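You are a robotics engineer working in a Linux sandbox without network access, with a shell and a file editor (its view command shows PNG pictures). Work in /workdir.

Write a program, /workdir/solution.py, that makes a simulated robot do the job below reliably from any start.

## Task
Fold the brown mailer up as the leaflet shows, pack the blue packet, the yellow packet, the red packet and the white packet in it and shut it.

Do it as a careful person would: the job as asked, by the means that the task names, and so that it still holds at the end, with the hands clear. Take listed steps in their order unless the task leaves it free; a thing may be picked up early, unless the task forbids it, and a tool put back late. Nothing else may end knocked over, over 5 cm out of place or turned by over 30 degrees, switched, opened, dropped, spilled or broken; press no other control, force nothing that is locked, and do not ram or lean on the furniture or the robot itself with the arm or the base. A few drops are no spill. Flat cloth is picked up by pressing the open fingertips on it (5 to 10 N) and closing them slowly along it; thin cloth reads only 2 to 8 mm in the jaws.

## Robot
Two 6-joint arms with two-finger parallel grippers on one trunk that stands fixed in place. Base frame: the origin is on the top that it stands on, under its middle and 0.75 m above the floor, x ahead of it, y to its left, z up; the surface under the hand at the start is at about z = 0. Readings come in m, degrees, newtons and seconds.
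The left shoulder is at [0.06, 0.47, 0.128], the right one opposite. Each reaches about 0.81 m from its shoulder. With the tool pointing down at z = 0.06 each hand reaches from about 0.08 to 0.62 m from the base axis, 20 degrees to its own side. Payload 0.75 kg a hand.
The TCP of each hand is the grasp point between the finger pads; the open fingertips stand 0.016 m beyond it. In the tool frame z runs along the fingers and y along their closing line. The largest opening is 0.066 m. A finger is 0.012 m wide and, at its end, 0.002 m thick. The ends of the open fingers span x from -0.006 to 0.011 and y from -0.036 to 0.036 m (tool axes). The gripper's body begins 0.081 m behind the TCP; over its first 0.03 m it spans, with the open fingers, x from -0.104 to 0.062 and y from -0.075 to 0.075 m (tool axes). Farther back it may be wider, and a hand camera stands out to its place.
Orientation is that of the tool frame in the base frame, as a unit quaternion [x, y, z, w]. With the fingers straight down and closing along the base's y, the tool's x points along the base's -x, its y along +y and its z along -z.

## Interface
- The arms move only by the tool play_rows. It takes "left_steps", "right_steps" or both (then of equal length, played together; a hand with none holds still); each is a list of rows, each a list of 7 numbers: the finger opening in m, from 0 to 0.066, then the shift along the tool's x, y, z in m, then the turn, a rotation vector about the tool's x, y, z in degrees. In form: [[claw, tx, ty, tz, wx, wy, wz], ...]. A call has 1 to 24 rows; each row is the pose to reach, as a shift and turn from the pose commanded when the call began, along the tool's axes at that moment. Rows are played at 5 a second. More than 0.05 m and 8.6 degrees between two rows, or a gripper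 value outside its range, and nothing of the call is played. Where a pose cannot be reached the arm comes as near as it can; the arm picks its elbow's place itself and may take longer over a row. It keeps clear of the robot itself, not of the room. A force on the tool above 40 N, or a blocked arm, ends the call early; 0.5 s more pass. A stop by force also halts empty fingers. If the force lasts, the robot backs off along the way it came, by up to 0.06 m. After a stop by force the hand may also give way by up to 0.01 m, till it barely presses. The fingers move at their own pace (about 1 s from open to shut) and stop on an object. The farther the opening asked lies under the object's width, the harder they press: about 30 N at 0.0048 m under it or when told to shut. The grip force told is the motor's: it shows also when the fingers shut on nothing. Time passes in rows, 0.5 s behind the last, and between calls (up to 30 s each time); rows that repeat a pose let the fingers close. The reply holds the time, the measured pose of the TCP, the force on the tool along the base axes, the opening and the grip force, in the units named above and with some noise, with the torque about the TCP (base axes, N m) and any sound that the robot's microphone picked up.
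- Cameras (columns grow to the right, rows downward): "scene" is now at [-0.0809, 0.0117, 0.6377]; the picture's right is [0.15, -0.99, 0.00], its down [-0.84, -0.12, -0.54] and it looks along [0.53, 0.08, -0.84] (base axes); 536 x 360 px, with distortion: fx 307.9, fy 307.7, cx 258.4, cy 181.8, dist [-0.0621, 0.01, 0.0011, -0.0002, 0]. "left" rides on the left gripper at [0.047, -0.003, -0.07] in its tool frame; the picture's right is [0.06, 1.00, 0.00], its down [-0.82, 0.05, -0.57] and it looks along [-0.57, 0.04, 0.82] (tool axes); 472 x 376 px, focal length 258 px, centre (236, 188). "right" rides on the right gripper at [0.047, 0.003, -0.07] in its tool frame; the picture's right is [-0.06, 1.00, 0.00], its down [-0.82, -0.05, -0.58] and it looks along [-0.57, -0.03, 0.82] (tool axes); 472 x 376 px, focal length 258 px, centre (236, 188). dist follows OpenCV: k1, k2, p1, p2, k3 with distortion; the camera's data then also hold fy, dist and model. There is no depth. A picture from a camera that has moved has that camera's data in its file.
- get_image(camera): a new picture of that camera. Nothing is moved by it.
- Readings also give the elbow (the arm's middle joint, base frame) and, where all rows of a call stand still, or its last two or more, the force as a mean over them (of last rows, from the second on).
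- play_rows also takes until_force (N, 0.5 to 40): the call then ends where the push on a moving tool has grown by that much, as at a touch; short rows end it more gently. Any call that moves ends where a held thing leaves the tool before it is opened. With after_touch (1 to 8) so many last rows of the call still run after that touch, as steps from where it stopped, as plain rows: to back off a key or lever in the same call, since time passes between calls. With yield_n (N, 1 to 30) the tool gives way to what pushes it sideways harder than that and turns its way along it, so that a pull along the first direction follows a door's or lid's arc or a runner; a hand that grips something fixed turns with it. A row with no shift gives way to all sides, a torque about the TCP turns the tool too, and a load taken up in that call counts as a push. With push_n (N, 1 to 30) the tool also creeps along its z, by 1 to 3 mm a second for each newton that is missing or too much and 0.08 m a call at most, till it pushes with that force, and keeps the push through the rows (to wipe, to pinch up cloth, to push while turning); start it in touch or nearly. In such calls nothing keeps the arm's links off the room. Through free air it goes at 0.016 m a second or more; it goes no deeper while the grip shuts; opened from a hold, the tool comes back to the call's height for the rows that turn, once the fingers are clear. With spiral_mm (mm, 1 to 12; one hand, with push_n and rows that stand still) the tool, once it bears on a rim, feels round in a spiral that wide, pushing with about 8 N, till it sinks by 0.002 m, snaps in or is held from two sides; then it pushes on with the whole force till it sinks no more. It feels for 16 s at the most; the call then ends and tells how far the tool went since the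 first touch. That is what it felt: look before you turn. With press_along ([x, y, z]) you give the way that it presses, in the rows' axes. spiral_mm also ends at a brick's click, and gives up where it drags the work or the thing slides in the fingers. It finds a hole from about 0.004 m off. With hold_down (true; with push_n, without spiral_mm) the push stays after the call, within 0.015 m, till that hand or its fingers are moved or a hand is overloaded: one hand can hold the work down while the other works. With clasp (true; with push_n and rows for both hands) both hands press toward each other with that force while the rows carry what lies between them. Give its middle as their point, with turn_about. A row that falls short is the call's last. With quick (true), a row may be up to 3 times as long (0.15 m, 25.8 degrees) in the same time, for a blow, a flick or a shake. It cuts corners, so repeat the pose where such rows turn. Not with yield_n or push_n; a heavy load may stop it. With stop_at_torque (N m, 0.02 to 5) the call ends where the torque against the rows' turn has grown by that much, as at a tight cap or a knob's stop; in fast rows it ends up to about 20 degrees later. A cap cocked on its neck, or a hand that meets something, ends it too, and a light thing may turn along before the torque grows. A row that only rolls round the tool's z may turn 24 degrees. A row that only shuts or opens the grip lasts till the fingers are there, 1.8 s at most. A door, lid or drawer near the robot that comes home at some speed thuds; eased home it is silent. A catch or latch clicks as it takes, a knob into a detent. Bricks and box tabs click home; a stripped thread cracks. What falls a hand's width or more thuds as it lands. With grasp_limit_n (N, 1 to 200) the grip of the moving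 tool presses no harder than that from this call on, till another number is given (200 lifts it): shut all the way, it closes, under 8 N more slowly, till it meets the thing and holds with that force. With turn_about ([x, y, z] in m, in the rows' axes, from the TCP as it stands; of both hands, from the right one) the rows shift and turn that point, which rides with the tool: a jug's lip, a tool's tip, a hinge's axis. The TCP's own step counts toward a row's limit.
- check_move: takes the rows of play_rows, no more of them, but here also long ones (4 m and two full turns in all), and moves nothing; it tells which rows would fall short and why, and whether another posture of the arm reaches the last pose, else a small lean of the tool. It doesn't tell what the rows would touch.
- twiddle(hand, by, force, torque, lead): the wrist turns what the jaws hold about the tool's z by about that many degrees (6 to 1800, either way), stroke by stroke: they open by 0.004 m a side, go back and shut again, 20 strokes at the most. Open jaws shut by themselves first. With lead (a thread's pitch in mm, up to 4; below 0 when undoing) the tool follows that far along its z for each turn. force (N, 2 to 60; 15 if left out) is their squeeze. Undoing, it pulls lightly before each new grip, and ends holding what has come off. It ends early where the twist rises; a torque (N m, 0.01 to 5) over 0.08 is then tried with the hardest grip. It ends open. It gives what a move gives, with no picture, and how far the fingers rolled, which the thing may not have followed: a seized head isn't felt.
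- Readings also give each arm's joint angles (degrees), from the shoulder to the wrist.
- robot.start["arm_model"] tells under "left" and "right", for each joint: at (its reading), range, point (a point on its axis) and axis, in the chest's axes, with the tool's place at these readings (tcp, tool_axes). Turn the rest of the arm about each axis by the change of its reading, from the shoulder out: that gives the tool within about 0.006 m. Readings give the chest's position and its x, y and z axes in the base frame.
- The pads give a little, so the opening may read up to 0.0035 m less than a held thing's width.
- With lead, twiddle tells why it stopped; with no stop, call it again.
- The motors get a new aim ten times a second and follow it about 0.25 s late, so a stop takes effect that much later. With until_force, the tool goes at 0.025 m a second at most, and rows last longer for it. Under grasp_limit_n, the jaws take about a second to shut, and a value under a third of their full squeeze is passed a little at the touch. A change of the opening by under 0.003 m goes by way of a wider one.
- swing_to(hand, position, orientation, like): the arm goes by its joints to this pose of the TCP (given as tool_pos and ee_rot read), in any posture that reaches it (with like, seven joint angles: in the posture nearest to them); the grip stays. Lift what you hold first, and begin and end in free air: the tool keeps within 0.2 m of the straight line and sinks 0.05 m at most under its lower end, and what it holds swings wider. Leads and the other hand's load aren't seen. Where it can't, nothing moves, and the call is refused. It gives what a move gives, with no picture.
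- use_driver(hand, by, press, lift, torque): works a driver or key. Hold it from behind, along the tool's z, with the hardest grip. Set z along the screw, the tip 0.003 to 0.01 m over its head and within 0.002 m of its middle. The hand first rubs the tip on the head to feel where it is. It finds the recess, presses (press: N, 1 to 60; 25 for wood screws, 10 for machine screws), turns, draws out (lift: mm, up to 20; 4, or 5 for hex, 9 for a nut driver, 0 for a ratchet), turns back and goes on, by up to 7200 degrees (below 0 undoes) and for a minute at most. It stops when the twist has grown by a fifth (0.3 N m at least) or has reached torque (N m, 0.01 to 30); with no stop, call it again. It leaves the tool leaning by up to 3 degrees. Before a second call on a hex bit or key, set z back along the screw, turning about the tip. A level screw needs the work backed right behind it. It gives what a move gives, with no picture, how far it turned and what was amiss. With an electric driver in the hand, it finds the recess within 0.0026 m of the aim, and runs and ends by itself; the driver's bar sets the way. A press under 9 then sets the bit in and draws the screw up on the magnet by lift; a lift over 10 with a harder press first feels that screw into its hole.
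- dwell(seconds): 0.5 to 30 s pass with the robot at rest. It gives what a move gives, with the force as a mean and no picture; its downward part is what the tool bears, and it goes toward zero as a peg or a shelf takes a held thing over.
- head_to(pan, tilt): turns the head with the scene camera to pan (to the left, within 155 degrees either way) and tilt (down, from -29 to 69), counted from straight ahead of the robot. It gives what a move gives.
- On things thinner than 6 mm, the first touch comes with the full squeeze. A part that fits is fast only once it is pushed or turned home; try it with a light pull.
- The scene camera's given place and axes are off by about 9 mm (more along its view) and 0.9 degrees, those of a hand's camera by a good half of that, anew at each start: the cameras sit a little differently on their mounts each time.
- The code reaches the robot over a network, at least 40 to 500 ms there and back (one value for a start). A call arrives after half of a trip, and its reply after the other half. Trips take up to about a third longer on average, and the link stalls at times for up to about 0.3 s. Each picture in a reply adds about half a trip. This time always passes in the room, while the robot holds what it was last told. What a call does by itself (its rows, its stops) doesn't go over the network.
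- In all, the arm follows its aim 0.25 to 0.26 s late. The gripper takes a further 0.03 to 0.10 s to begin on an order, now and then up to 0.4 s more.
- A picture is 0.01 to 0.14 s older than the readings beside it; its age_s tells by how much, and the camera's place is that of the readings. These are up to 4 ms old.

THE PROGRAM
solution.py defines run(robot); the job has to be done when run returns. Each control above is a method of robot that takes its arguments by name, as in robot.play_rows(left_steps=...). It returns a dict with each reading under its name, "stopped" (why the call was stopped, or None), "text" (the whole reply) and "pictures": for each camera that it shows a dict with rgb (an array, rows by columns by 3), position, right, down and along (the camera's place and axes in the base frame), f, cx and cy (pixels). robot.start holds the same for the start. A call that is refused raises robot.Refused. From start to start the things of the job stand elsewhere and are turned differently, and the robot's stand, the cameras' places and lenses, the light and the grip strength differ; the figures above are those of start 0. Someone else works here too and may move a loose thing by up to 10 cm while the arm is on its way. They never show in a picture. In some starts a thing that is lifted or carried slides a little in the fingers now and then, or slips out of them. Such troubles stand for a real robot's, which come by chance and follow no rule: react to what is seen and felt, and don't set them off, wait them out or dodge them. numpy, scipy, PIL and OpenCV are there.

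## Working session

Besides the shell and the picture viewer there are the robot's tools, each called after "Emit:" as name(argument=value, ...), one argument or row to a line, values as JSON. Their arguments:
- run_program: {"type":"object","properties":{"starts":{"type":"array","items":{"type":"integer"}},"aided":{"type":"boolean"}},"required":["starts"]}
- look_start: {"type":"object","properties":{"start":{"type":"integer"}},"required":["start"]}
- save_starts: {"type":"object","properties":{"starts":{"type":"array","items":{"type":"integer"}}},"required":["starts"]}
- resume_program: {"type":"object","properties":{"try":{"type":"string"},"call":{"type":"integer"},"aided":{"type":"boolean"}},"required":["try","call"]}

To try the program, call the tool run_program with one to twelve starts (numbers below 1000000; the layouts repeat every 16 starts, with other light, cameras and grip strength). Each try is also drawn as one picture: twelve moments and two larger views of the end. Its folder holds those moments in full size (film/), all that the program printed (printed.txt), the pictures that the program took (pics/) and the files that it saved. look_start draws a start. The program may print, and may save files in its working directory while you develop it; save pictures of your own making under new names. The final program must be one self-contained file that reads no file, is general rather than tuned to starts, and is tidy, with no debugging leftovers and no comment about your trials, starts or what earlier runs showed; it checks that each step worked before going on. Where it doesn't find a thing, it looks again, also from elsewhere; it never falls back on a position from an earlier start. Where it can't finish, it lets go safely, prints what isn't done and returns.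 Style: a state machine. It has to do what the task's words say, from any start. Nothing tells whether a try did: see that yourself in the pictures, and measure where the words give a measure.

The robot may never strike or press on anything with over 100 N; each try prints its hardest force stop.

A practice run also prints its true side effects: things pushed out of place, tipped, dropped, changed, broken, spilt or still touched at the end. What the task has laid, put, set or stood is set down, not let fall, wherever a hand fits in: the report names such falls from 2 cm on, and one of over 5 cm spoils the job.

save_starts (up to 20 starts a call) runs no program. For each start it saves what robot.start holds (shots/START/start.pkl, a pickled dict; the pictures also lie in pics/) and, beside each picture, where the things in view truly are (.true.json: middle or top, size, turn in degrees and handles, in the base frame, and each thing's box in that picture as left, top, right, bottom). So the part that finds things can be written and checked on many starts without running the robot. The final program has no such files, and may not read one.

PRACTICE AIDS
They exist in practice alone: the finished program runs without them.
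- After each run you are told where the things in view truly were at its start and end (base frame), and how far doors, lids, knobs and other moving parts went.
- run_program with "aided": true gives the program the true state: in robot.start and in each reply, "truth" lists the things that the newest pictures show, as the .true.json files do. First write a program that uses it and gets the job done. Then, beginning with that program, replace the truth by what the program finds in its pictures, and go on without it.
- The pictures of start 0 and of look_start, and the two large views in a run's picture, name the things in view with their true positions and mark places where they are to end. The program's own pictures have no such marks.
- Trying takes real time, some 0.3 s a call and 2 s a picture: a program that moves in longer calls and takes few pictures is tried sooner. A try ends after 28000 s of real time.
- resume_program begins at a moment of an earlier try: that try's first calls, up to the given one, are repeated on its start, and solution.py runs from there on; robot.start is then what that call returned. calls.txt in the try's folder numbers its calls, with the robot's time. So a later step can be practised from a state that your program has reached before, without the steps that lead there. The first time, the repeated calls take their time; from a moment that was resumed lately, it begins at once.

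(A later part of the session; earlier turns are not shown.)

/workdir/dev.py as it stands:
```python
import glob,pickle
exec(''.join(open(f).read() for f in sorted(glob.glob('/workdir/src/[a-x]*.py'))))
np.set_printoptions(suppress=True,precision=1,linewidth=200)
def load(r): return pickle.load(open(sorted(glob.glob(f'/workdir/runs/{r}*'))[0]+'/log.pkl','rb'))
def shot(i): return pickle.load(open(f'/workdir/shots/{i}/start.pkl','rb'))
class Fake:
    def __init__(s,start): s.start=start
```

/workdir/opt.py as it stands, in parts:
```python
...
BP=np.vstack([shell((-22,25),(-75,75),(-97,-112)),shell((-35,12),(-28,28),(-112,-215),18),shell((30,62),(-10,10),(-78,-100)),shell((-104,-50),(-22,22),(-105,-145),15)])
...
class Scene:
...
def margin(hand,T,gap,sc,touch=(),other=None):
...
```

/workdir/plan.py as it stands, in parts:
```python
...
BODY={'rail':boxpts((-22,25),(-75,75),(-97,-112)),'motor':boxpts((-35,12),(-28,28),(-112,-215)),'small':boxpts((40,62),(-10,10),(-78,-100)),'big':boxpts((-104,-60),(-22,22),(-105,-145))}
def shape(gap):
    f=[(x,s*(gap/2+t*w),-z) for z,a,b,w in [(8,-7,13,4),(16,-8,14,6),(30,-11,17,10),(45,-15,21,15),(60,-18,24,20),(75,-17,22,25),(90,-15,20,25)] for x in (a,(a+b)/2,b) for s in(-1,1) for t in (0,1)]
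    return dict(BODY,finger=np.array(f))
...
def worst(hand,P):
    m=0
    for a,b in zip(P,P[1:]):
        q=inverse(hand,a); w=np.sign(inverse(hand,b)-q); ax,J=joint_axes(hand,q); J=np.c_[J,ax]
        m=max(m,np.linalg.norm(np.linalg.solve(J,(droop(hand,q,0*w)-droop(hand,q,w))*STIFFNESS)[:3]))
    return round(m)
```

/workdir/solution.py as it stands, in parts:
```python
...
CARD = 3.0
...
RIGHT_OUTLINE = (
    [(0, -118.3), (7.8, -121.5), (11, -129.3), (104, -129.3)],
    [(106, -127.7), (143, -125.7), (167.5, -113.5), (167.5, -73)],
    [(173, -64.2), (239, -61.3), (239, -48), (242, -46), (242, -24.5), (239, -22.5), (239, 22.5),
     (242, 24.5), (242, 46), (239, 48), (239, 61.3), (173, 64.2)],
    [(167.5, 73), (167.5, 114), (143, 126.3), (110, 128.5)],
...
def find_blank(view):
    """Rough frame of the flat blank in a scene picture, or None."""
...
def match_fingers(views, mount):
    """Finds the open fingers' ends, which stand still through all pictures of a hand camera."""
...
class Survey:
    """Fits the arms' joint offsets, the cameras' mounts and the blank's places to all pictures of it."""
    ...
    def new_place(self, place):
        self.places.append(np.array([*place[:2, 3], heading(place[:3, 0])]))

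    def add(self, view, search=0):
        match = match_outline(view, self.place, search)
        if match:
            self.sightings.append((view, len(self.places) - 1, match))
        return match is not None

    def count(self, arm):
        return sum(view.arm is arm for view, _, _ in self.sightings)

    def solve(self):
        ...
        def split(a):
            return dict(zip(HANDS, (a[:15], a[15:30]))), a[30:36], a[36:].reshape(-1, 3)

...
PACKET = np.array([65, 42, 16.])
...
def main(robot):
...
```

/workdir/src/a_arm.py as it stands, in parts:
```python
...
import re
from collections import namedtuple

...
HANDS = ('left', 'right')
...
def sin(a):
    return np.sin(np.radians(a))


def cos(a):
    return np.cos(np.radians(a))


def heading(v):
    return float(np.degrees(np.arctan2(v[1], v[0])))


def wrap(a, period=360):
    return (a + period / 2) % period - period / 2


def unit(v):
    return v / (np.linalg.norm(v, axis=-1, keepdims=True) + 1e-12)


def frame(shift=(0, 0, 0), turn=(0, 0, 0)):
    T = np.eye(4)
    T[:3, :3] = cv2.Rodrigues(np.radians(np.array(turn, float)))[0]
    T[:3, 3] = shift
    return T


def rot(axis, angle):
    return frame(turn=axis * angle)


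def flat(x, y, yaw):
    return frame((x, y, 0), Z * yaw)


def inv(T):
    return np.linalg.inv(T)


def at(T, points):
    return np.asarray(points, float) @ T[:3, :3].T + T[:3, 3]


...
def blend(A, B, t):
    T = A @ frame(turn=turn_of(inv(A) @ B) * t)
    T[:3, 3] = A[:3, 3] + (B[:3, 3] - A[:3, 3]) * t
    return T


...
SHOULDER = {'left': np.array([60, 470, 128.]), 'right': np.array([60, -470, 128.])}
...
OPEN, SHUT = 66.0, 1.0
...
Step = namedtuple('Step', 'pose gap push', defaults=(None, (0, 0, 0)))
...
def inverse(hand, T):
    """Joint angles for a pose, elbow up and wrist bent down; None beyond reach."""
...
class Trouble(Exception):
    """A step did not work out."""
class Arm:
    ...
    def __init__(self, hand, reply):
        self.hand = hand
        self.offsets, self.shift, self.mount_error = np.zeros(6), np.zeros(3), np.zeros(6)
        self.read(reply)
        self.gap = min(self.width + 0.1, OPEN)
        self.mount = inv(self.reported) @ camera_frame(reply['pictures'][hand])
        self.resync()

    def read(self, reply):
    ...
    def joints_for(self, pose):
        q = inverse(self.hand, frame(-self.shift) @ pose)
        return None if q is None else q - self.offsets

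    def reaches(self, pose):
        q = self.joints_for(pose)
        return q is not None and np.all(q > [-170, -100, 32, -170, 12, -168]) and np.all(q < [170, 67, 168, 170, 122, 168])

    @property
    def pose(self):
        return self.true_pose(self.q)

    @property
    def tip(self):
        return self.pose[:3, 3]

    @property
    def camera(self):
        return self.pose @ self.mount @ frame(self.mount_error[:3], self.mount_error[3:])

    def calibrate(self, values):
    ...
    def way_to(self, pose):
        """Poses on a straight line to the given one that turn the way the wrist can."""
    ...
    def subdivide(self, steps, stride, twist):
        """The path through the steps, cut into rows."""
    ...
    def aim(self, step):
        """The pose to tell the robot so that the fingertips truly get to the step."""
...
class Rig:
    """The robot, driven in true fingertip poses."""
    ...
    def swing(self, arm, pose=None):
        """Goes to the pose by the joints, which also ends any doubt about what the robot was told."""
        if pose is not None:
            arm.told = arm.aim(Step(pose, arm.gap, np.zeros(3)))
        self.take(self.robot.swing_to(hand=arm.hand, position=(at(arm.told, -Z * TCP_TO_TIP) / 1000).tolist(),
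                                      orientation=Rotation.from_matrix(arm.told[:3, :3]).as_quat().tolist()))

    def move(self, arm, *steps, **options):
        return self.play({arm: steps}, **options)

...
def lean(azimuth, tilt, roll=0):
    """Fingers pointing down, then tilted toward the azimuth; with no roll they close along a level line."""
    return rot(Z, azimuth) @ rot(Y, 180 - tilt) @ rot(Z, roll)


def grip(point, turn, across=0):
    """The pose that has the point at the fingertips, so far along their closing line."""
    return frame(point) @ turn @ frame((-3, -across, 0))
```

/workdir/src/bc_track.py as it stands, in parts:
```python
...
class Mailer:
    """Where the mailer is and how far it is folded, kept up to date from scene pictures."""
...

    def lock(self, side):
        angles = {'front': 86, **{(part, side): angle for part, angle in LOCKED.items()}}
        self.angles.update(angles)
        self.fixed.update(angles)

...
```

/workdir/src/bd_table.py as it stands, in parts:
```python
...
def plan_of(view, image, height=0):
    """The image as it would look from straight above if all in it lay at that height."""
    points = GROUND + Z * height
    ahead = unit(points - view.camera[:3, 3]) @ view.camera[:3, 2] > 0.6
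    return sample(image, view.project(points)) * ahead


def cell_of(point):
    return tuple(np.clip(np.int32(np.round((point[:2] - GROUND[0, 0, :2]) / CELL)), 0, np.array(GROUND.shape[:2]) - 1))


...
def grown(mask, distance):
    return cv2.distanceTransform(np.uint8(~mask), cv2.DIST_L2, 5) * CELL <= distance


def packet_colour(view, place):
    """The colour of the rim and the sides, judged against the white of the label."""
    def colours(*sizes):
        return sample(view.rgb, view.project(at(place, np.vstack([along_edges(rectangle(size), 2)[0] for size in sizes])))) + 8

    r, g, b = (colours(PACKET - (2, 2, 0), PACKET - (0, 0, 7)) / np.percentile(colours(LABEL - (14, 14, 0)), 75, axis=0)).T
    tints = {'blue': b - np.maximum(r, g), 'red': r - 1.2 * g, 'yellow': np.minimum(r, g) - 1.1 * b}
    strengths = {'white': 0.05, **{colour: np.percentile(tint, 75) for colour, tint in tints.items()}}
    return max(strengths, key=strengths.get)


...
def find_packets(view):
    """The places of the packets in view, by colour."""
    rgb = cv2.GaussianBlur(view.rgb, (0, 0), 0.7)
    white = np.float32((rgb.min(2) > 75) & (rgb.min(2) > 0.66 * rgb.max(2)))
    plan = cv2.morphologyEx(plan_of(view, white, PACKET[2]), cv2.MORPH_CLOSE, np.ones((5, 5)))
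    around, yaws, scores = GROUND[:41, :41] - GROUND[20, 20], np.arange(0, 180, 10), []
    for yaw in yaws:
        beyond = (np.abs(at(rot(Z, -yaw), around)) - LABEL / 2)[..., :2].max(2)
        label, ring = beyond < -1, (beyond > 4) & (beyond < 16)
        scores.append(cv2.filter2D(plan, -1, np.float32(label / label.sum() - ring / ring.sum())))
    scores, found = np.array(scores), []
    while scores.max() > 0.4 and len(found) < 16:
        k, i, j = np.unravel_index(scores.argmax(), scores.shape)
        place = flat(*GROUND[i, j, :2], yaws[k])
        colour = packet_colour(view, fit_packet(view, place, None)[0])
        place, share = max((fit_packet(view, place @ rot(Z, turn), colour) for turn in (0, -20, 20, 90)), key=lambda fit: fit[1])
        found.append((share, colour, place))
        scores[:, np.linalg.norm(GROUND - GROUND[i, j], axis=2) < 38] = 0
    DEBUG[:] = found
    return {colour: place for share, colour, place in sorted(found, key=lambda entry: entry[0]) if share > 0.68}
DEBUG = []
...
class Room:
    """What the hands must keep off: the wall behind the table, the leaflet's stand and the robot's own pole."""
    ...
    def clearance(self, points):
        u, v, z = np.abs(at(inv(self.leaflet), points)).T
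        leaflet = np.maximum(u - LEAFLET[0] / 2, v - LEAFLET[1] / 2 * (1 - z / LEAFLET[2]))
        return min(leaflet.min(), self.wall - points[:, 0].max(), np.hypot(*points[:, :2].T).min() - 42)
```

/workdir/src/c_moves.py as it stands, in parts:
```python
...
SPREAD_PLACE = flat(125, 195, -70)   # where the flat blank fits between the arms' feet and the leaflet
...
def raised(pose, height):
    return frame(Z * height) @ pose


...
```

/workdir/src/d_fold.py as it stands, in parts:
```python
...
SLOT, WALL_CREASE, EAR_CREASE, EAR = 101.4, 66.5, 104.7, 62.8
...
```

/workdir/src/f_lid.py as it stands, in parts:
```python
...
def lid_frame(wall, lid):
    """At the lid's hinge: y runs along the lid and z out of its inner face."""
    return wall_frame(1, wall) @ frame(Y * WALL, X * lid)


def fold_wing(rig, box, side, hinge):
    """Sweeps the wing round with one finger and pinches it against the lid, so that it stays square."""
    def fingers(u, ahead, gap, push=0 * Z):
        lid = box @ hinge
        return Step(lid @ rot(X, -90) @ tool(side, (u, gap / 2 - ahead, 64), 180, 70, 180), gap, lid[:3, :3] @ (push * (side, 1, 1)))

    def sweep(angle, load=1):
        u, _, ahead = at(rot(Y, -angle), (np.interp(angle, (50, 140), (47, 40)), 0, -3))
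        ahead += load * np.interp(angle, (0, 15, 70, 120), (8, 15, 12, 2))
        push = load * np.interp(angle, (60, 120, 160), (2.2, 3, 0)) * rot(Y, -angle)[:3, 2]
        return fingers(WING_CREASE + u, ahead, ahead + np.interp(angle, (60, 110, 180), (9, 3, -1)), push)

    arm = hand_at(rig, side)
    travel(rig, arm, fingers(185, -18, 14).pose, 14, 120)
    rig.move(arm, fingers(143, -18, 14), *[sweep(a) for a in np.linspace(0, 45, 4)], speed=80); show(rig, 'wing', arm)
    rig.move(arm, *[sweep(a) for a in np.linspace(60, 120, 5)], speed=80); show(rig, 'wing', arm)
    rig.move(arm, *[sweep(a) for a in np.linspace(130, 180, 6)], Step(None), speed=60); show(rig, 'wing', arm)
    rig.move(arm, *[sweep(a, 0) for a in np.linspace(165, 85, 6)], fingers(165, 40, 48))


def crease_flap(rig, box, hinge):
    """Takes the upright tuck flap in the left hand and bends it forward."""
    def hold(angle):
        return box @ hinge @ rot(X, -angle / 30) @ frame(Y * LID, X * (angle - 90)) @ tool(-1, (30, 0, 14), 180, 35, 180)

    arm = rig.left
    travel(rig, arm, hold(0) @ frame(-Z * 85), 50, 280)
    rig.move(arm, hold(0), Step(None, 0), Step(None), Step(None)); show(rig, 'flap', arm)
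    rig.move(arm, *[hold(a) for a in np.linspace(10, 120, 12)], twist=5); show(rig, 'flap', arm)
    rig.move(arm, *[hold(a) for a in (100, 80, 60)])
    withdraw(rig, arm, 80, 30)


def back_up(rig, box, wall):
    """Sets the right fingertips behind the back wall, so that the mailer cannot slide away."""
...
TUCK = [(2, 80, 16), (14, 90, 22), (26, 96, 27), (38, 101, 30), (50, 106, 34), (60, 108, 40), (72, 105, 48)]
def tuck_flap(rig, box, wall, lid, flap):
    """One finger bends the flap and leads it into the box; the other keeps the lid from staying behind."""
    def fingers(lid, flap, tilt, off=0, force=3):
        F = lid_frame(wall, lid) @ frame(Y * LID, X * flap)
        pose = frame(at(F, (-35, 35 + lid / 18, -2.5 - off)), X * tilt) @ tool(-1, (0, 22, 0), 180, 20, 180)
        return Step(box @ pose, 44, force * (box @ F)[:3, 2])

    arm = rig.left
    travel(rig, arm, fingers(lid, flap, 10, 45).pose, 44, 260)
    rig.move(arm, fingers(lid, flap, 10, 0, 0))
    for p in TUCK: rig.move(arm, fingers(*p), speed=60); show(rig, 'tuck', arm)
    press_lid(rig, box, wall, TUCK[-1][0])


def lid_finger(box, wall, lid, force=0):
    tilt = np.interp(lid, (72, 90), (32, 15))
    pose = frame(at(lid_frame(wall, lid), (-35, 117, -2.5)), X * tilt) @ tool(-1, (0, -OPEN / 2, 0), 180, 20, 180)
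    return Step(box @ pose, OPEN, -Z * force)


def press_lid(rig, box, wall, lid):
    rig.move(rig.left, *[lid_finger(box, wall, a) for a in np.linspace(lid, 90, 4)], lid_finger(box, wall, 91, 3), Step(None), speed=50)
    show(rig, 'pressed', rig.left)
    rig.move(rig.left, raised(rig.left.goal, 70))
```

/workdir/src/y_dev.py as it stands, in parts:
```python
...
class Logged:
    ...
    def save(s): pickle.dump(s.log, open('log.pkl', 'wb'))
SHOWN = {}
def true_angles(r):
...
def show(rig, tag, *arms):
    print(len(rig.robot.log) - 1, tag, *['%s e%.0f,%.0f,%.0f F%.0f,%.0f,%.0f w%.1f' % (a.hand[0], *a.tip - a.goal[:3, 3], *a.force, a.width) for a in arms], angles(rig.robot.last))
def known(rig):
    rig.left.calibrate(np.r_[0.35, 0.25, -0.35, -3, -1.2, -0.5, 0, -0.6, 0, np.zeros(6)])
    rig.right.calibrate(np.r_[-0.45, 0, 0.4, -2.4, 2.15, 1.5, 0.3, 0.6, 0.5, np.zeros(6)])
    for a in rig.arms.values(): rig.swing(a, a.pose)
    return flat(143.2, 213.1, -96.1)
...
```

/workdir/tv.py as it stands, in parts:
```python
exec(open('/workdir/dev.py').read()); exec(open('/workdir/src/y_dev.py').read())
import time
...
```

```bash
cd /workdir && python3 - <<'E'
s=open('src/bd_table.py').read()
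s=s.replace("'yellow': np.minimum(r, g) - 1.1 * b}","'yellow': g - np.abs(r - g) - 1.1 * b}").replace("share > 0.68","share > 0.77")
open('src/bd_table.py','w').write(s)
E
python3 tp.py | grep -E "MISS|FALSE|[0-9]{3},|/0\.[0-8]|^15|^11"
cat > o4.py <<'E'
exec(open('/workdir/opt.py').read()); import json
rig=Rig(Fake(shot(0))); L=rig.left
def hold(side,way): return frame((side*SLOT+4*way,0,3))@lean(90-90*way,30)@frame(-X*8.4)
P={0:(141,218,-96),1:(90,264,-62),4:(233,370,-91),9:(66,284,-93),10:(70,288,-78),13:(215,248,-67),15:(113,271,-114),8:(185,199,97)}
for k,p in P.items():
  for side,way in ((1,1),(-1,-1),(1,-1),(-1,1))[:4 if k==8 else 1]:
    o=[]
    for t in np.linspace(0,1,9 if k==8 else 3):
        T=blend(flat(*p),SPREAD_PLACE,t)@hold(side,way); q=inverse('left',T); pole=np.hypot(*at(T,BP)[:,:2].T).min()
        o.append('-' if q is None else '%d/%d/%d%s'%(q[2],q[4],q[5],'P%d'%pole if pole<60 else ''))
    print(k,side,way,*o)
E
python3 o4.py
```

```text
11 b 34,25,-1/1.00 | y 27,16,1/1.00 | r 36,25,0/0.98 | w 27,17,-2/0.99 x0.43 
12 b -5,-4,1/1.00 | y -2,-7,1/0.81 | r -13,-5,0/1.00 | w -7,-5,1/1.00 x0.59 
15 b 2,-5,0/1.00 | y -3,-16,0/0.81 | r 1,-7,0/1.00 | w 0,-12,-1/1.00 x0.41 
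112 b -14,-4,0/1.00 | y -10,-8,1/1.00 | r -17,-4,1/1.00 | w -10,-12,1/1.00 x0.51 
s12 b -6,0,1/1.00 | y -5,-2,1/0.81 | r -8,0,-1/1.00 | w -6,0,1/1.00 x0.51
    b -3,0,0/1.00 x0.60 ; y -5,1,0/0.81 x0.00 ; r -8,1,0/1.00 x0.00 ; w -6,1,1/1.00 x0.54
    b 2,1,0/1.00 x0.00 ; y 2,1,-1/0.84 x0.15 ; r 3,1,-1/1.00 x0.59 ; w 3,2,0/1.00 x0.47
0 1 1 136/16/63 134/11/28 132/11/-21
1 1 1 148/12/-63 140/11/-44 132/11/-21
4 1 1 150/32/104 145/14/67 132/11/-21
9 1 1 152/7/22 143/8/1 132/11/-21
10 1 1 153/8/-38 143/8/-26 132/11/-21
13 1 1 135/12/38 135/10/8 132/11/-21
15 1 1 148/21/87 140/12/51 132/11/-21
8 1 1 131/70/-167 132/67/-153 132/61/-140 132/54/-128 132/46/-115 132/37/-102 132/27/-86 132/18/-64 132/11/-21
8 -1 -1 129/15/47 130/24/77 131/33/95 131/42/109 132/51/122 133/58/135 134/64/148 134/68/161 135/70/175
8 1 -1 164/27/91 153/41/116 141/51/127 127/60/134 115/68/141 104/76/149 94/83/157 88/88/166 85/90/176
8 -1 1 81/91/-170 88/87/-160 98/80/-152P51 109/72/-144P57 122/63/-137 136/55/-131 149/46/-123 162/35/-107 170/19/-52
```

```bash
cd /workdir && cat > o5.py <<'E'
exec(open('/workdir/opt.py').read())
for r in (400,450,480,510,540,580,620):
    o=[]
    for tilt in (0,15,30,42):
        T=grip(SHOULDER['left']*(1,1,0)+(r,0,8),lean(0,tilt)); q=inverse('left',T)
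        if q is None or inverse('left',raised(T,60)) is None: o.append('-'); continue
        o.append('q2=%d F=%d/%d'%(q[2],*[max(worst('left',[raised(T,h),frame(d)@raised(T,h)]) for d in (X,-X,Z,-Z)) for h in (0,60)]))
    print(r,*o)
for run in ('055','059','061','064','043'):
    L=load(run); print(run,[round(max(np.linalg.norm(r[h+'_force']) for n,k,r in L if h+'_force' in r)) for h in HANDS])
E
python3 o5.py; ls runs | grep -E "^0(19|20)"
```

```text
400 q2=104 F=20/20 q2=118 F=19/18 q2=131 F=18/17 q2=140 F=19/17
450 q2=91 F=23/24 q2=106 F=21/21 q2=120 F=20/19 q2=129 F=20/18
480 q2=82 F=26/28 q2=99 F=22/23 q2=113 F=21/20 q2=122 F=20/19
510 q2=72 F=31/33 q2=90 F=24/25 q2=105 F=22/22 q2=115 F=21/20
540 q2=60 F=38/43 q2=81 F=27/29 q2=98 F=23/24 q2=108 F=22/22
580 q2=36 F=72/177 q2=67 F=34/37 q2=86 F=27/27 q2=98 F=24/24
620 - q2=48 F=51/64 q2=73 F=32/34 q2=86 F=27/28
055 [24, 24]
059 [26, 18]
061 [15, 19]
064 [18, 21]
043 [26, 31]
019_start0
019_start16
019_start32
019_start48
020_start0
```

```bash
cd /workdir && cp -r src src_old && cat > src/c_moves.py <<'E'


# ---------------------------------------------------------------- plain moves

WAIT = Step(None)
REST = {'left': grip((290, 430, 200), lean(-20, 0)), 'right': grip((260, -250, 200), lean(45, 0))}
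SURVEY_POSES = {
    'left': [((240, 330, 170), -60, 0, 0), ((290, 280, 130), -130, 14, -30), ((330, 230, 150), 180, 12, -25),
             ((250, 150, 110), -60, 22, -45), ((230, 230, 140), 40, 14, 0), ((200, 300, 100), -10, 18, 0)],
    'right': [((230, -20, 170), 75, 22, 0), ((260, 50, 120), 105, 20, -35), ((190, 20, 90), 70, 5, -35),
              ((250, -10, 110), 45, 18, 45), ((220, 110, 110), 75, 35, 15), ((220, -150, 130), 95, 12, 0)]}


def require(condition, complaint):
    if not condition:
        raise Trouble(complaint)


def raised(pose, height):
    return frame(Z * height) @ pose


def above(pose, level):
    return raised(pose, max(level - pose[2, 3], 0))


def backed(pose, distance):
    return pose @ frame(-Z * distance)


def hand_at(rig, side):
    return rig.right if side > 0 else rig.left


def tool(side, point, azimuth, tilt, housing, across=0):
    """A pose at the mailer's right side or its mirror image: the fingers lean to the azimuth, and the gripper's
    large housing stands out toward the heading given for it."""
    mirror = 0 if side > 0 else 180
    return grip(np.multiply(point, (side, 1, 1)), lean(mirror + side * azimuth, tilt, side * (azimuth - housing)), side * across)


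def travel(rig, arm, pose, gap=None, level=0):
    """Goes up to the level and then straight to the pose."""
    if arm.goal[2, 3] < level - 1:
        rig.move(arm, above(arm.goal, level), speed=200)
    rig.move(arm, *[Step(p, gap) for p in arm.way_to(pose)], speed=220, twist=8)


def hover(rig, arm, pose, gap, level):
    """Goes up to the level, across, and down to just above the pose."""
    travel(rig, arm, above(pose, level), gap, level)
    rig.move(arm, raised(pose, 10), speed=200)


def feel_down(rig, arm, pose):
    """Lowers the fingertips until they bear on something; returns how far above the pose that is."""
    rig.move(arm, raised(pose, 1), speed=40)
    for depth in range(1, 13, 2):
        before = arm.tip[2]
        if arm.force[2] < 14:
            rig.move(arm, raised(pose, -depth))
        if before - arm.tip[2] < 1:
            return arm.tip[2] - pose[2, 3]
    raise Trouble('the fingertips found nothing to bear on')


def press(rig, arm, pose, level=60, force=24):
    """Sets the shut fingertips down at the pose and leaves them pressing there."""
    hover(rig, arm, pose, SHUT, level)
    feel_down(rig, arm, pose)
    for _ in range(5):
        if arm.force[2] > force - 3:
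            return
        rig.move(arm, Step(None, None, arm.push - Z * min(force - arm.force[2], 12) * 0.8))


def withdraw(rig, arm, distance, gap=None):
    """Backs out along the fingers."""
    rig.move(arm, Step(None, gap), WAIT, backed(arm.goal, distance))


def retire(rig, box, side):
    """Takes a hand that is free of the mailer sideways and then to its place of rest."""
    arm = hand_at(rig, side)
    short = 190 - side * at(inv(box), arm.tip)[0]
    if short > 0:
        rig.move(arm, frame(side * short * box[:3, 0]) @ arm.goal, speed=200)
    travel(rig, arm, REST[arm.hand], level=90)


def survey_arms(rig, survey):
    """Calibrates the arms by pictures of the flat blank from several sides."""
    for hand, arm in rig.arms.items():
        views = []
        for point, *turn in SURVEY_POSES[hand]:
            travel(rig, arm, grip(point, lean(*turn)), OPEN)
            views.append(rig.look(hand))
            if survey.add(views[-1], 60 if survey.count(arm) < 2 else 0) and survey.count(arm) < 4:
                survey.solve()
        survey.fingers[hand] = views[0], match_fingers(views, arm.mount)
        travel(rig, arm, REST[hand])
        require(survey.count(arm) >= 3, f'the {hand} hand did not see enough of the blank')
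    require(survey.solve() < 1, 'the pictures of the blank do not agree')
E
cat > src/d_fold.py <<'E'


# ---------------------------------------------------------------- holding the mailer

SLOT, WALL_CREASE, EAR_CREASE, SIDE_CREASE, EAR = 101.4, 66.5, 104.7, 108.0, 62.8


class Grip:
    """A hand that holds the mailer; hold is its pose in the mailer's frame."""

    def __init__(self, rig, side, box, hold):
        self.rig, self.arm, self.side, self.box, self.hold = rig, hand_at(rig, side), side, box, hold

    def settle(self, box):
        """Notes where the mailer has come to lie in the hand."""
        self.hold, self.box = inv(box) @ self.box @ self.hold, box

    def bear(self, force):
        self.rig.move(self.arm, Step(self.box @ self.hold, None, -Z * force), speed=40)


class SlotGrip(Grip):
    """The left hand pinches the flat floor between two of its slots, which the fingertips' corners slide into."""

    def __init__(self, rig, box, side):
        corner = rot(Z, 90 - 90 * side) @ frame((SLOT - 4, 0, CARD)) @ lean(0, 30) @ frame(-X * 8.4)
        arm, down = rig.left, -8 * Z
        hover(rig, arm, box @ corner, OPEN, 70)
        corner = raised(corner, feel_down(rig, arm, box @ corner))
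        rig.move(arm, Step(box @ flat(18 * side, 0, 0) @ corner, None, 5 * side * box[:3, 0] + down), speed=30)
        rig.move(arm, Step(None, None, down), *[Step(None, 38, down)] * 4)
        require(40 < arm.width < 47, 'the fingertips missed the slots')
        super().__init__(rig, -1, box @ flat(10 * side, 0, 0), frame((8 * side, 0, arm.tip[2] - corner[2, 3])) @ corner)

    def slide(self, goal):
        self.rig.move(self.arm, *[raised(blend(self.box, goal, t) @ self.hold, 2) for t in np.linspace(0, 1, 9)], speed=80, twist=3)
        self.box = goal

    def lift(self, height):
        return raised(self.box @ self.hold, height)

    def release(self):
        self.rig.move(self.arm, self.lift(0), Step(None, 54), WAIT, WAIT, self.lift(40))


class PanelGrip(Grip):
    """A hand grips a standing panel; edge is how far the card reaches out on that hand's side."""

    def __init__(self, rig, side, box, hold, edge, gap, level, thickness):
        super().__init__(rig, side, box, hold)
        self.edge = side * edge * X
        travel(rig, self.arm, backed(box @ hold, 70), gap, level)
        rig.move(self.arm, box @ hold, Step(None, 0), WAIT, WAIT)
        require(0.3 * thickness < self.arm.width < thickness + 4, f'the {self.arm.hand} hand missed the card')

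    def lift(self, height):
        """Tips the mailer over the edge on this hand's side, so that the other side rises."""
        return self.box @ frame(self.edge, Y * self.side * height / 6) @ frame(-self.edge) @ self.hold

    def carry(self, goal):
        self.rig.move(self.arm, raised(self.box @ self.hold, 12), raised(goal @ self.hold, 12), goal @ self.hold, speed=90, twist=3)
        self.box = goal

    def release(self):
        withdraw(self.rig, self.arm, 65, 40)
        retire(self.rig, self.box, self.side)


def hold_flap(rig, box, hinge):
    return PanelGrip(rig, -1, box, hinge @ rot(X, -90) @ tool(-1, (35, 0, 163), 180, 35, 180), 240, OPEN, 280, CARD)


def hold_side(rig, box, side):
    return PanelGrip(rig, side, box, tool(side, (EAR_CREASE, -28, 34), 90, 15, -90), 110, 36, 110, 3 * CARD)


def hold_floor(rig, box, side, u=55, v=-6):
    press(rig, hand_at(rig, side), box @ tool(side, (u, v, CARD), 180, 25, -90), 110)


def leave_floor(rig, box, side):
    withdraw(rig, hand_at(rig, side), 130)
    retire(rig, box, side)


# ---------------------------------------------------------------- the front and back walls

def crease_moment(angle, length):
    """N mm that a fresh crease puts up against being folded that far."""
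    return 0.0167 * length * (min(angle, 15.5 + 0.447 * angle) + 9.7)


def wall_frame(end, angle):
    return frame((0, end * WALL_CREASE, CARD / 2), Z * (90 - 90 * end)) @ rot(X, angle)


def ear_grip(box, end, angle, reach=12, load=1.0, down=0):
    """Holding the right ear of a wall that stands at the angle, from the right and above."""
    skew = np.interp(angle, (0, 45, 90, 145), (0, 27, 33 - 5 * end, 25))
    bend = np.interp(angle, (0, 45, 90, 145), (55 - 5 * end, 38 - 7 * end, 0, -37))
    back, lever = np.array([end * cos(bend) * cos(skew), sin(skew), sin(bend) * cos(skew)]), 38
    across = unit(np.cross(back, Y))
    turn = np.eye(4)
    turn[:3, :3] = np.column_stack([np.cross(back, across), across, -back])
    wall = box @ wall_frame(end, angle)
    return Step(wall @ grip((end * EAR_CREASE, lever, 0) + reach * unit(back * (1, 0, 1)), turn), None,
                wall[:3, 2] * load * crease_moment(angle, 208) / lever - down * (wall[:3, 1] if angle > 90 else Z))


def get_under_ear(rig, lifter, end, height):
    """Slips one right finger under a wall's right ear while the other hand lifts the blank a little."""
    def scoop(reach):
        return lifter.box @ grip((EAR_CREASE + reach, end * (WALL_CREASE + 34), 4 + height / 8),
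                                 lean(180, 35 + 5 * end, 90 * end), -end * OPEN / 2)

    hover(rig, rig.right, scoop(EAR + 10), OPEN, 60)
    rig.play({lifter.arm: [lifter.lift(height)], rig.right: [scoop(EAR + 10)]}, speed=30)
    rig.move(rig.right, scoop(EAR - 14))


def grasp_ear(rig, box, end, angle=0, reach=40):
    rig.move(rig.right, ear_grip(box, end, angle, reach).pose, Step(None, 14), ear_grip(box, end, angle).pose,
             Step(None, 0), WAIT, WAIT, speed=60)
    require(0.8 < rig.right.width < 6, 'the right hand missed the ear')


def roll_wall(rig, box, end, start, stop, **effort):
    angles = np.linspace(start, stop, int(abs(stop - start) / 12) + 2)
    rig.move(rig.right, *[ear_grip(box, end, a, **effort) for a in angles], twist=5)


def let_ear_go(rig, box, end):
    roll_wall(rig, box, end, 140, 76, load=0)
    withdraw(rig, rig.right, 75, 24)
    retire(rig, box, 1)


# ---------------------------------------------------------------- the ears and side walls

# Ear angle; the fingertips' distance from the ear's crease and from the floor; azimuth, tilt and housing.
EAR_SWEEP = {1: np.array([(-34, 48, 26, 186, 56, 204), (10, 48, 16, 186, 56, 198), (60, 45, 16, 183, 54, 200),
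                          (100, 43, 19, 160, 24, 239), (170, 43, 18, 102, 23, 241)]),
             -1: np.array([(-38, 48, 28, 182, 47, 180), (10, 48, 17, 194, 47, 180), (60, 45, 17, 196, 47, 180),
                           (100, 44, 18, 199, 33, 180), (170, 44, 16, 200, 26, 180)])}


def fold_ear(rig, box, side, end, wall):
    """Sweeps the ear almost flat against its wall with the shut fingers; it springs back to square."""
    def stylus(angle):
        radius, height, *turn = (np.interp(angle, EAR_SWEEP[end][:, 0], values) for values in EAR_SWEEP[end].T[1:])
        reach = (EAR_CREASE, height, 0) + at(rot(Y, -angle), (radius, 0, -6))
        return box @ tool(side, at(wall_frame(1, wall), reach) * (1, end, 1), *turn)

    arm = hand_at(rig, side)
    start = stylus(EAR_SWEEP[end][0, 0])
    travel(rig, arm, backed(start, 90), SHUT, 100)
    rig.move(arm, start, *[stylus(a) for a in np.linspace(0, 174, 12)])
    rig.move(arm, *[stylus(a) for a in (150, 125, 100, 85)], raised(stylus(80), 80))


def side_scoop(box, side, u, z, tilt):
    return box @ tool(side, (u, -4, z), 180, tilt, 90, -OPEN / 2)


def get_under_side(rig, lifter, side):
    arm = hand_at(rig, side)
    outside, under = (side_scoop(lifter.box, side, u, 8, 38) for u in (252, 222))
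    hover(rig, arm, outside, OPEN, 110)
    rig.play({lifter.arm: [lifter.lift(27)], arm: [outside]}, speed=30)
    rig.move(arm, under)


def raise_side(rig, box, side):
    """Lifts the whole side past upright with the finger that is under it; it sinks back half way."""
    def stylus(angle):
        u, _, z = at(frame((SIDE_CREASE, 0, CARD / 2), -Y * angle), (114, 0, -8))
        return side_scoop(box, side, u, z, 38 - angle / 7)

    arm = hand_at(rig, side)
    rig.move(arm, *[stylus(a) for a in np.linspace(12, 98, 8)])
    rig.move(arm, *[stylus(a) for a in (80, 60, 38)], side_scoop(box, side, 225, 100, 25))
    travel(rig, arm, REST[arm.hand])


def ear_rods(box, end, wall, height=0, force=0):
    """The left fingers laid across the top of one left ear, or of both (end 0), while the walls stand at that angle."""
    _, v, z = at(wall_frame(1, wall), (0, 53, 50))
    pose = box @ tool(-1, (EAR_CREASE + 2, end * v, z + height), 180, 62, 180) @ frame((-11, 0, 16))
    return Step(pose, SHUT if end else min(2 * v - 6, OPEN), -Z * force)


def press_ears(rig, box):
    """Pushes the left ears down, which draws the front and back walls upright, and keeps them so."""
    hover(rig, rig.left, ear_rods(box, -1, 65, 5).pose, SHUT, 100)
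    for end in (-1, 1):
        rig.move(rig.left, *[ear_rods(box, end, *p) for p in ((65, 10), (65, 0), (75, 0), (85, 0), (78, 15))], speed=70)
    rig.move(rig.left, ear_rods(box, 0, 72, 12), WAIT, WAIT, *[ear_rods(box, 0, a, 0, 3) for a in (72, 78, 84, 88)], speed=40)
    rig.move(rig.left, ear_rods(box, 0, 92, 0, 10))


# The tip of the inner finger, the hand's tilt and its opening. The pinch rises to lift the tabs over the floor.
HOOK = [(215, 65, 22, SHUT), (200, 65, 22, SHUT), (165, 97, 22, 20), (110, 110, 22, 45), (80, 100, 25, 55)]
CURL = [(62, 72, 25, 58), (66, 45, 10, 51)]
PINCH = [(76, 24, 0, 42), (84, 13, 0, 32), (89, 17, 0, 25), (94, 21, 0, 18), (100, 25, 0, 9), (103, 26, 0, 3)]
SINK = [(103, 21, 0, 3), (99, 16, 0, 11), (90, 14, 0, 29)]


def roll_side(rig, box, side):
    """Rolls the inner wall over the ears and pinches it against the outer one, till its tabs are over the slots."""
    def fingers(u, z, tilt, gap):
        return Step(box @ tool(side, (u, -4, z), 180, tilt, -90, -gap / 2), gap)

    arm = hand_at(rig, side)
    travel(rig, arm, fingers(225, 110, 22, SHUT).pose, SHUT, 110)
    rig.move(arm, *[fingers(*p) for p in HOOK + CURL], speed=80, twist=4)
    for path in PINCH, SINK:
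        rig.move(arm, *[fingers(*p) for p in path], WAIT, speed=25, twist=4)
    withdraw(rig, arm, 75)


def seat_side(rig, box, side):
    """Presses the rolled wall's top, so that its tabs sink fully into the floor."""
    arm, pose = hand_at(rig, side), box @ tool(side, (103, -20, 65), 180, 0, -90)
    hover(rig, arm, pose, 5, 85)
    rig.move(arm, WAIT, pose, *[Step(pose, None, -14 * Z)] * 2, speed=40)
    rig.move(arm, raised(pose, 30))
E
cat > src/e_pack.py <<'E'


# ---------------------------------------------------------------- the packets

CARRY = 38
GRIPPER = np.array([point for part in (((-22, 25), (-75, -38, 38, 75), (-97, -112)), ((-104, 62), (-22, 22), (-80, -145)),
                                       ((-18, 24), (-58, 58), (-70,)), ((-2, 8), (-35, 35), (0,)))
                    for point in itertools.product(*part)])


def packet_hold(turn, tilt=0, roll=0):
    """The hand astride a packet, in the packet's frame."""
    return frame(Z * (6 + tilt / 25 + abs(roll) / 3), Z * turn) @ rot(X, roll) @ grip((0, 0, 0), lean(0, tilt))


LEVEL_HOLDS = [packet_hold(0), packet_hold(180)]
ALL_HOLDS = [packet_hold(half + skew, tilt, roll) for skew, tilt, roll, half in
             sorted(itertools.product((0, 10, -10, 20, -20), (0, 14, 28, 41, -14), (0, 10, -10), (0, 180)),
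                    key=lambda way: np.abs(way[:3]) @ (2, 1, 5))]


def suits(arm, room, pose):
    """Whether the hand can work at the pose: not stretched out, not twisted far, and clear of the room."""
    q = arm.joints_for(pose)
    return arm.reaches(pose) and q[2] > 80 and abs(q[3] + q[5]) < 125 and room.clearance(at(pose, GRIPPER)) > 12


def choose_hold(arm, room, place, holds):
    """The first hold on a packet that suits, on the way in and on the way up as well."""
    for hold in holds:
        if all(suits(arm, room, pose) for pose in (place @ hold, backed(place @ hold, 45), raised(place @ hold, CARRY))):
            return hold
    return None


def lookout(arm, place):
    """The pose from which the hand's camera sees a packet between the fingers."""
    outward = (place[:3, 3] - SHOULDER[arm.hand]) * (1, 1, 0)
    return grip(place[:3, 3] + 90 * Z - max(130, np.linalg.norm(outward) - 460) * unit(outward), lean(heading(outward), 0))


def pick(rig, arm, room, colour, place, holds):
    """Looks at the packet from close by, grips it and lifts it toward the arm. Returns its place and the hold."""
    travel(rig, arm, lookout(arm, place), OPEN, 90)
    place = find_packets(rig.look(arm.hand)).get(colour)
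    require(place is not None, f'the {colour} packet is no longer where it was seen')
    hold = choose_hold(arm, room, place, holds)
    require(hold is not None, f'there is no room to grip the {colour} packet')
    pose, inward = place @ hold, frame((lookout(arm, place) - place)[:3, 3] * (.6, .6, 0))
    travel(rig, arm, inward @ above(backed(pose, 45), 60))
    rig.move(arm, backed(pose, 45), pose, Step(None, 30), WAIT, WAIT, speed=100)
    require(36 < arm.width < 56, f'the {colour} packet was not gripped')
    arm.load = pose
    carry(rig, arm, raised(pose, CARRY), inward @ raised(pose, CARRY))
    return hold


def carry(rig, arm, *poses, speed=150):
    rig.move(arm, *poses, speed=speed, twist=8, carrying=True)
    require(arm.width > 34, 'a packet slipped out of the fingers')


def put(rig, arm, pose):
    carry(rig, arm, above(pose, max(arm.goal[2, 3], pose[2, 3] + CARRY)), raised(pose, 8))
    rig.move(arm, pose, WAIT, Step(None, 60), WAIT, WAIT, speed=40)
    arm.load = None
    rig.move(arm, backed(pose, 70))


def seat_pose(box, u, v, height=0, roll=0):
    """The left hand with a packet in the mailer; roll leans it away from the lid about the front fingertip."""
    half = PACKET[1] / 2
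    return box @ frame((u, v - half, CARD + 6 + height), X * roll) @ tool(-1, (0, half, 0), 180, 0, 180)


def stow(rig, box, u, back):
    """Sets the held packet down in the front half, where the hand clears the lid, and may push it on to the back."""
    arm = rig.left
    way = [(-320, 100, CARRY), (-290, -35, CARRY), (-190, -35, CARRY), (-160, -35, 76), (u, -35, 76), (u, -22, 45)]
    travel(rig, arm, seat_pose(box, *way[0]))
    carry(rig, arm, *[seat_pose(box, *p) for p in way[1:3]])
    carry(rig, arm, *[seat_pose(box, *p) for p in way[3:]], seat_pose(box, u, -18, 8))
    rig.move(arm, seat_pose(box, u, -18), WAIT, Step(None, 48), WAIT, WAIT, speed=40)
    arm.load = None
    if back:
        rig.move(arm, *[seat_pose(box, u, v, 1, roll) for v, roll in ((-16, 0), (8, 14), (37, 27))], speed=60)
        rig.move(arm, seat_pose(box, u, 30, 20, 27))
    rig.move(arm, seat_pose(box, u, -18, 25), *[seat_pose(box, *p) for p in way[:2:-1]], speed=170)
    retire(rig, box, -1)
E
python3 - <<'E'
import re
s=open('/workdir/src/f_lid.py').read()
s=re.sub(r"; show\(rig, [^\n]*\)","",s); s=re.sub(r"\n    show\(rig[^\n]*","",s)
s=s.replace("Step(None)","WAIT").replace("hold(0) @ frame(-Z * 85)","backed(hold(0), 85)").replace("    for p in TUCK: rig.move(arm, fingers(*p), speed=60)\n    press_lid(rig, box, wall, TUCK[-1][0])\n","    for stage in TUCK:\n        rig.move(arm, fingers(*stage), speed=60)\n")
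s=s.replace("""Step(None, 0), WAIT, WAIT)
    rig.move(arm, *[hold(a)""","""Step(None, 0), WAIT, WAIT)
    require(0.8 < arm.width < 6, 'the left hand missed the tuck flap')
    rig.move(arm, *[hold(a)""")
a=s.index('def lid_finger')
s=s[:a]+'''def press_lid(rig, box, wall):
    """Pushes the lid home with the finger that lies on it."""
    def finger(lid, force=0):
        tilt = np.interp(lid, (72, 90), (32, 15))
        pose = frame(at(lid_frame(wall, lid), (-35, 117, -2.5)), X * tilt) @ tool(-1, (0, -OPEN / 2, 0), 180, 20, 180)
        return Step(box @ pose, OPEN, -Z * force)

    rig.move(rig.left, *[finger(a) for a in np.linspace(TUCK[-1][0], 90, 4)], finger(91, 3), WAIT, speed=50)
    rig.move(rig.left, raised(rig.left.goal, 70))
'''
open('/workdir/src/f_lid.py','w').write(s)
s=open('/workdir/src/a_arm.py').read()
s=s.replace("        self.hand = hand\n","        self.hand = hand\n        self.load = None  # while it holds a packet: the pose at which it took it\n")
open('/workdir/src/a_arm.py','w').write(s)
s=open('/workdir/src/bc_track.py').read()
s=s.replace("""    def lock(self, side):""","""    @property
    def hinge(self):
        return lid_frame(self.angles['back'], self.angles['lid'])

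    def lock(self, side):""")
open('/workdir/src/bc_track.py','w').write(s)
E
cat > src/m_job.py <<'E'


# ---------------------------------------------------------------- the job

SPREAD_PLACE = flat(125, 195, -70)   # where the flat blank fits between the arms and the leaflet
FRONT_PLACE = flat(250, 120, -81)    # where the right wrist can follow the front wall
WORK_AREA = (GROUND[..., 0] < 480) & (GROUND[..., 1] < 440) | (GROUND[..., 1] < 200)
PARKING = {'left': (440, 470, 0), 'right': (260, -50, 0)}
SEATS = [(38, True), (-38, True), (38, False), (-38, False)]
TRIES = 4


def footprint(places, margin):
    """The part of the table that the flat blank covers at any of these places, with a margin."""
    right = np.vstack(RIGHT_OUTLINE)
    outline = np.pad(np.vstack([right, right[::-1] * [-1, 1]]), ((0, 0), (0, 1)))
    covered = np.zeros(GROUND.shape[:2], np.uint8)
    for place in places:
        cv2.fillPoly(covered, [np.int32([cell_of(point)[::-1] for point in at(place, outline)])], 1)
    return grown(covered > 0, margin)


def near(place, goal, distance, angle):
    change = inv(goal) @ place
    return np.linalg.norm(change[:3, 3]) < distance and abs(heading(change[:3, 0])) < angle


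class Job:
    """The state machine. Each state does what is left of its step, checks it and returns the next state.
    A state that runs into trouble is entered again once the hands have let go."""

    def __init__(self, robot):
        self.robot, self.rig = robot, Rig(robot)
        self.survey = self.room = self.mailer = self.site = None
        self.packed = []

    def run(self):
        state, failures = self.find_things, Counter()
        while state:
            try:
                state = state()
            except (Trouble, self.robot.Refused) as trouble:
                step = state.__name__.replace('_', ' ')
                print(f'{step}: {trouble}')
                failures[step] += 1
                self.let_go()
                if failures[step] >= TRIES:
                    print(f'Not done: "{step}" and the steps after it. Packed: {", ".join(self.packed) or "nothing"}.')
                    return
        print('The mailer is folded, packed and shut.')

    def let_go(self):
        """Puts back a packet that is held, frees both hands and takes them away."""
        rig = self.rig
        for side in (1, -1) * 2:
            arm = hand_at(rig, side)
            with suppress(Trouble, self.robot.Refused):
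                if arm.load is not None and arm.width > 34:
                    rig.move(arm, above(arm.goal, 90))
                    retire(rig, self.mailer.box, side)
                    travel(rig, arm, raised(arm.load, CARRY))
                    put(rig, arm, arm.load)
                arm.load = None
                if not near(arm.goal, REST[arm.hand], 20, 20):
                    withdraw(rig, arm, 80, min(arm.width + 20, OPEN) if arm.width > 1.2 else None)
                    retire(rig, flat(*self.mailer.box[:2, 3], -90) if self.mailer else SPREAD_PLACE, side)

    def scene(self, pan=25):
        self.robot.head_to(pan=pan, tilt=60)
        return self.rig.look('scene')

    def locate_blank(self):
        for pan in (25, 50, 0):
            view = self.scene(pan)
            place = find_blank(view)
            if place is not None:
                self.survey.new_place(place)
                if self.survey.add(view):
                    self.survey.solve()
                    self.robot.head_to(pan=25, tilt=60)
                    self.mailer = Mailer(self.rig, self.survey.place)
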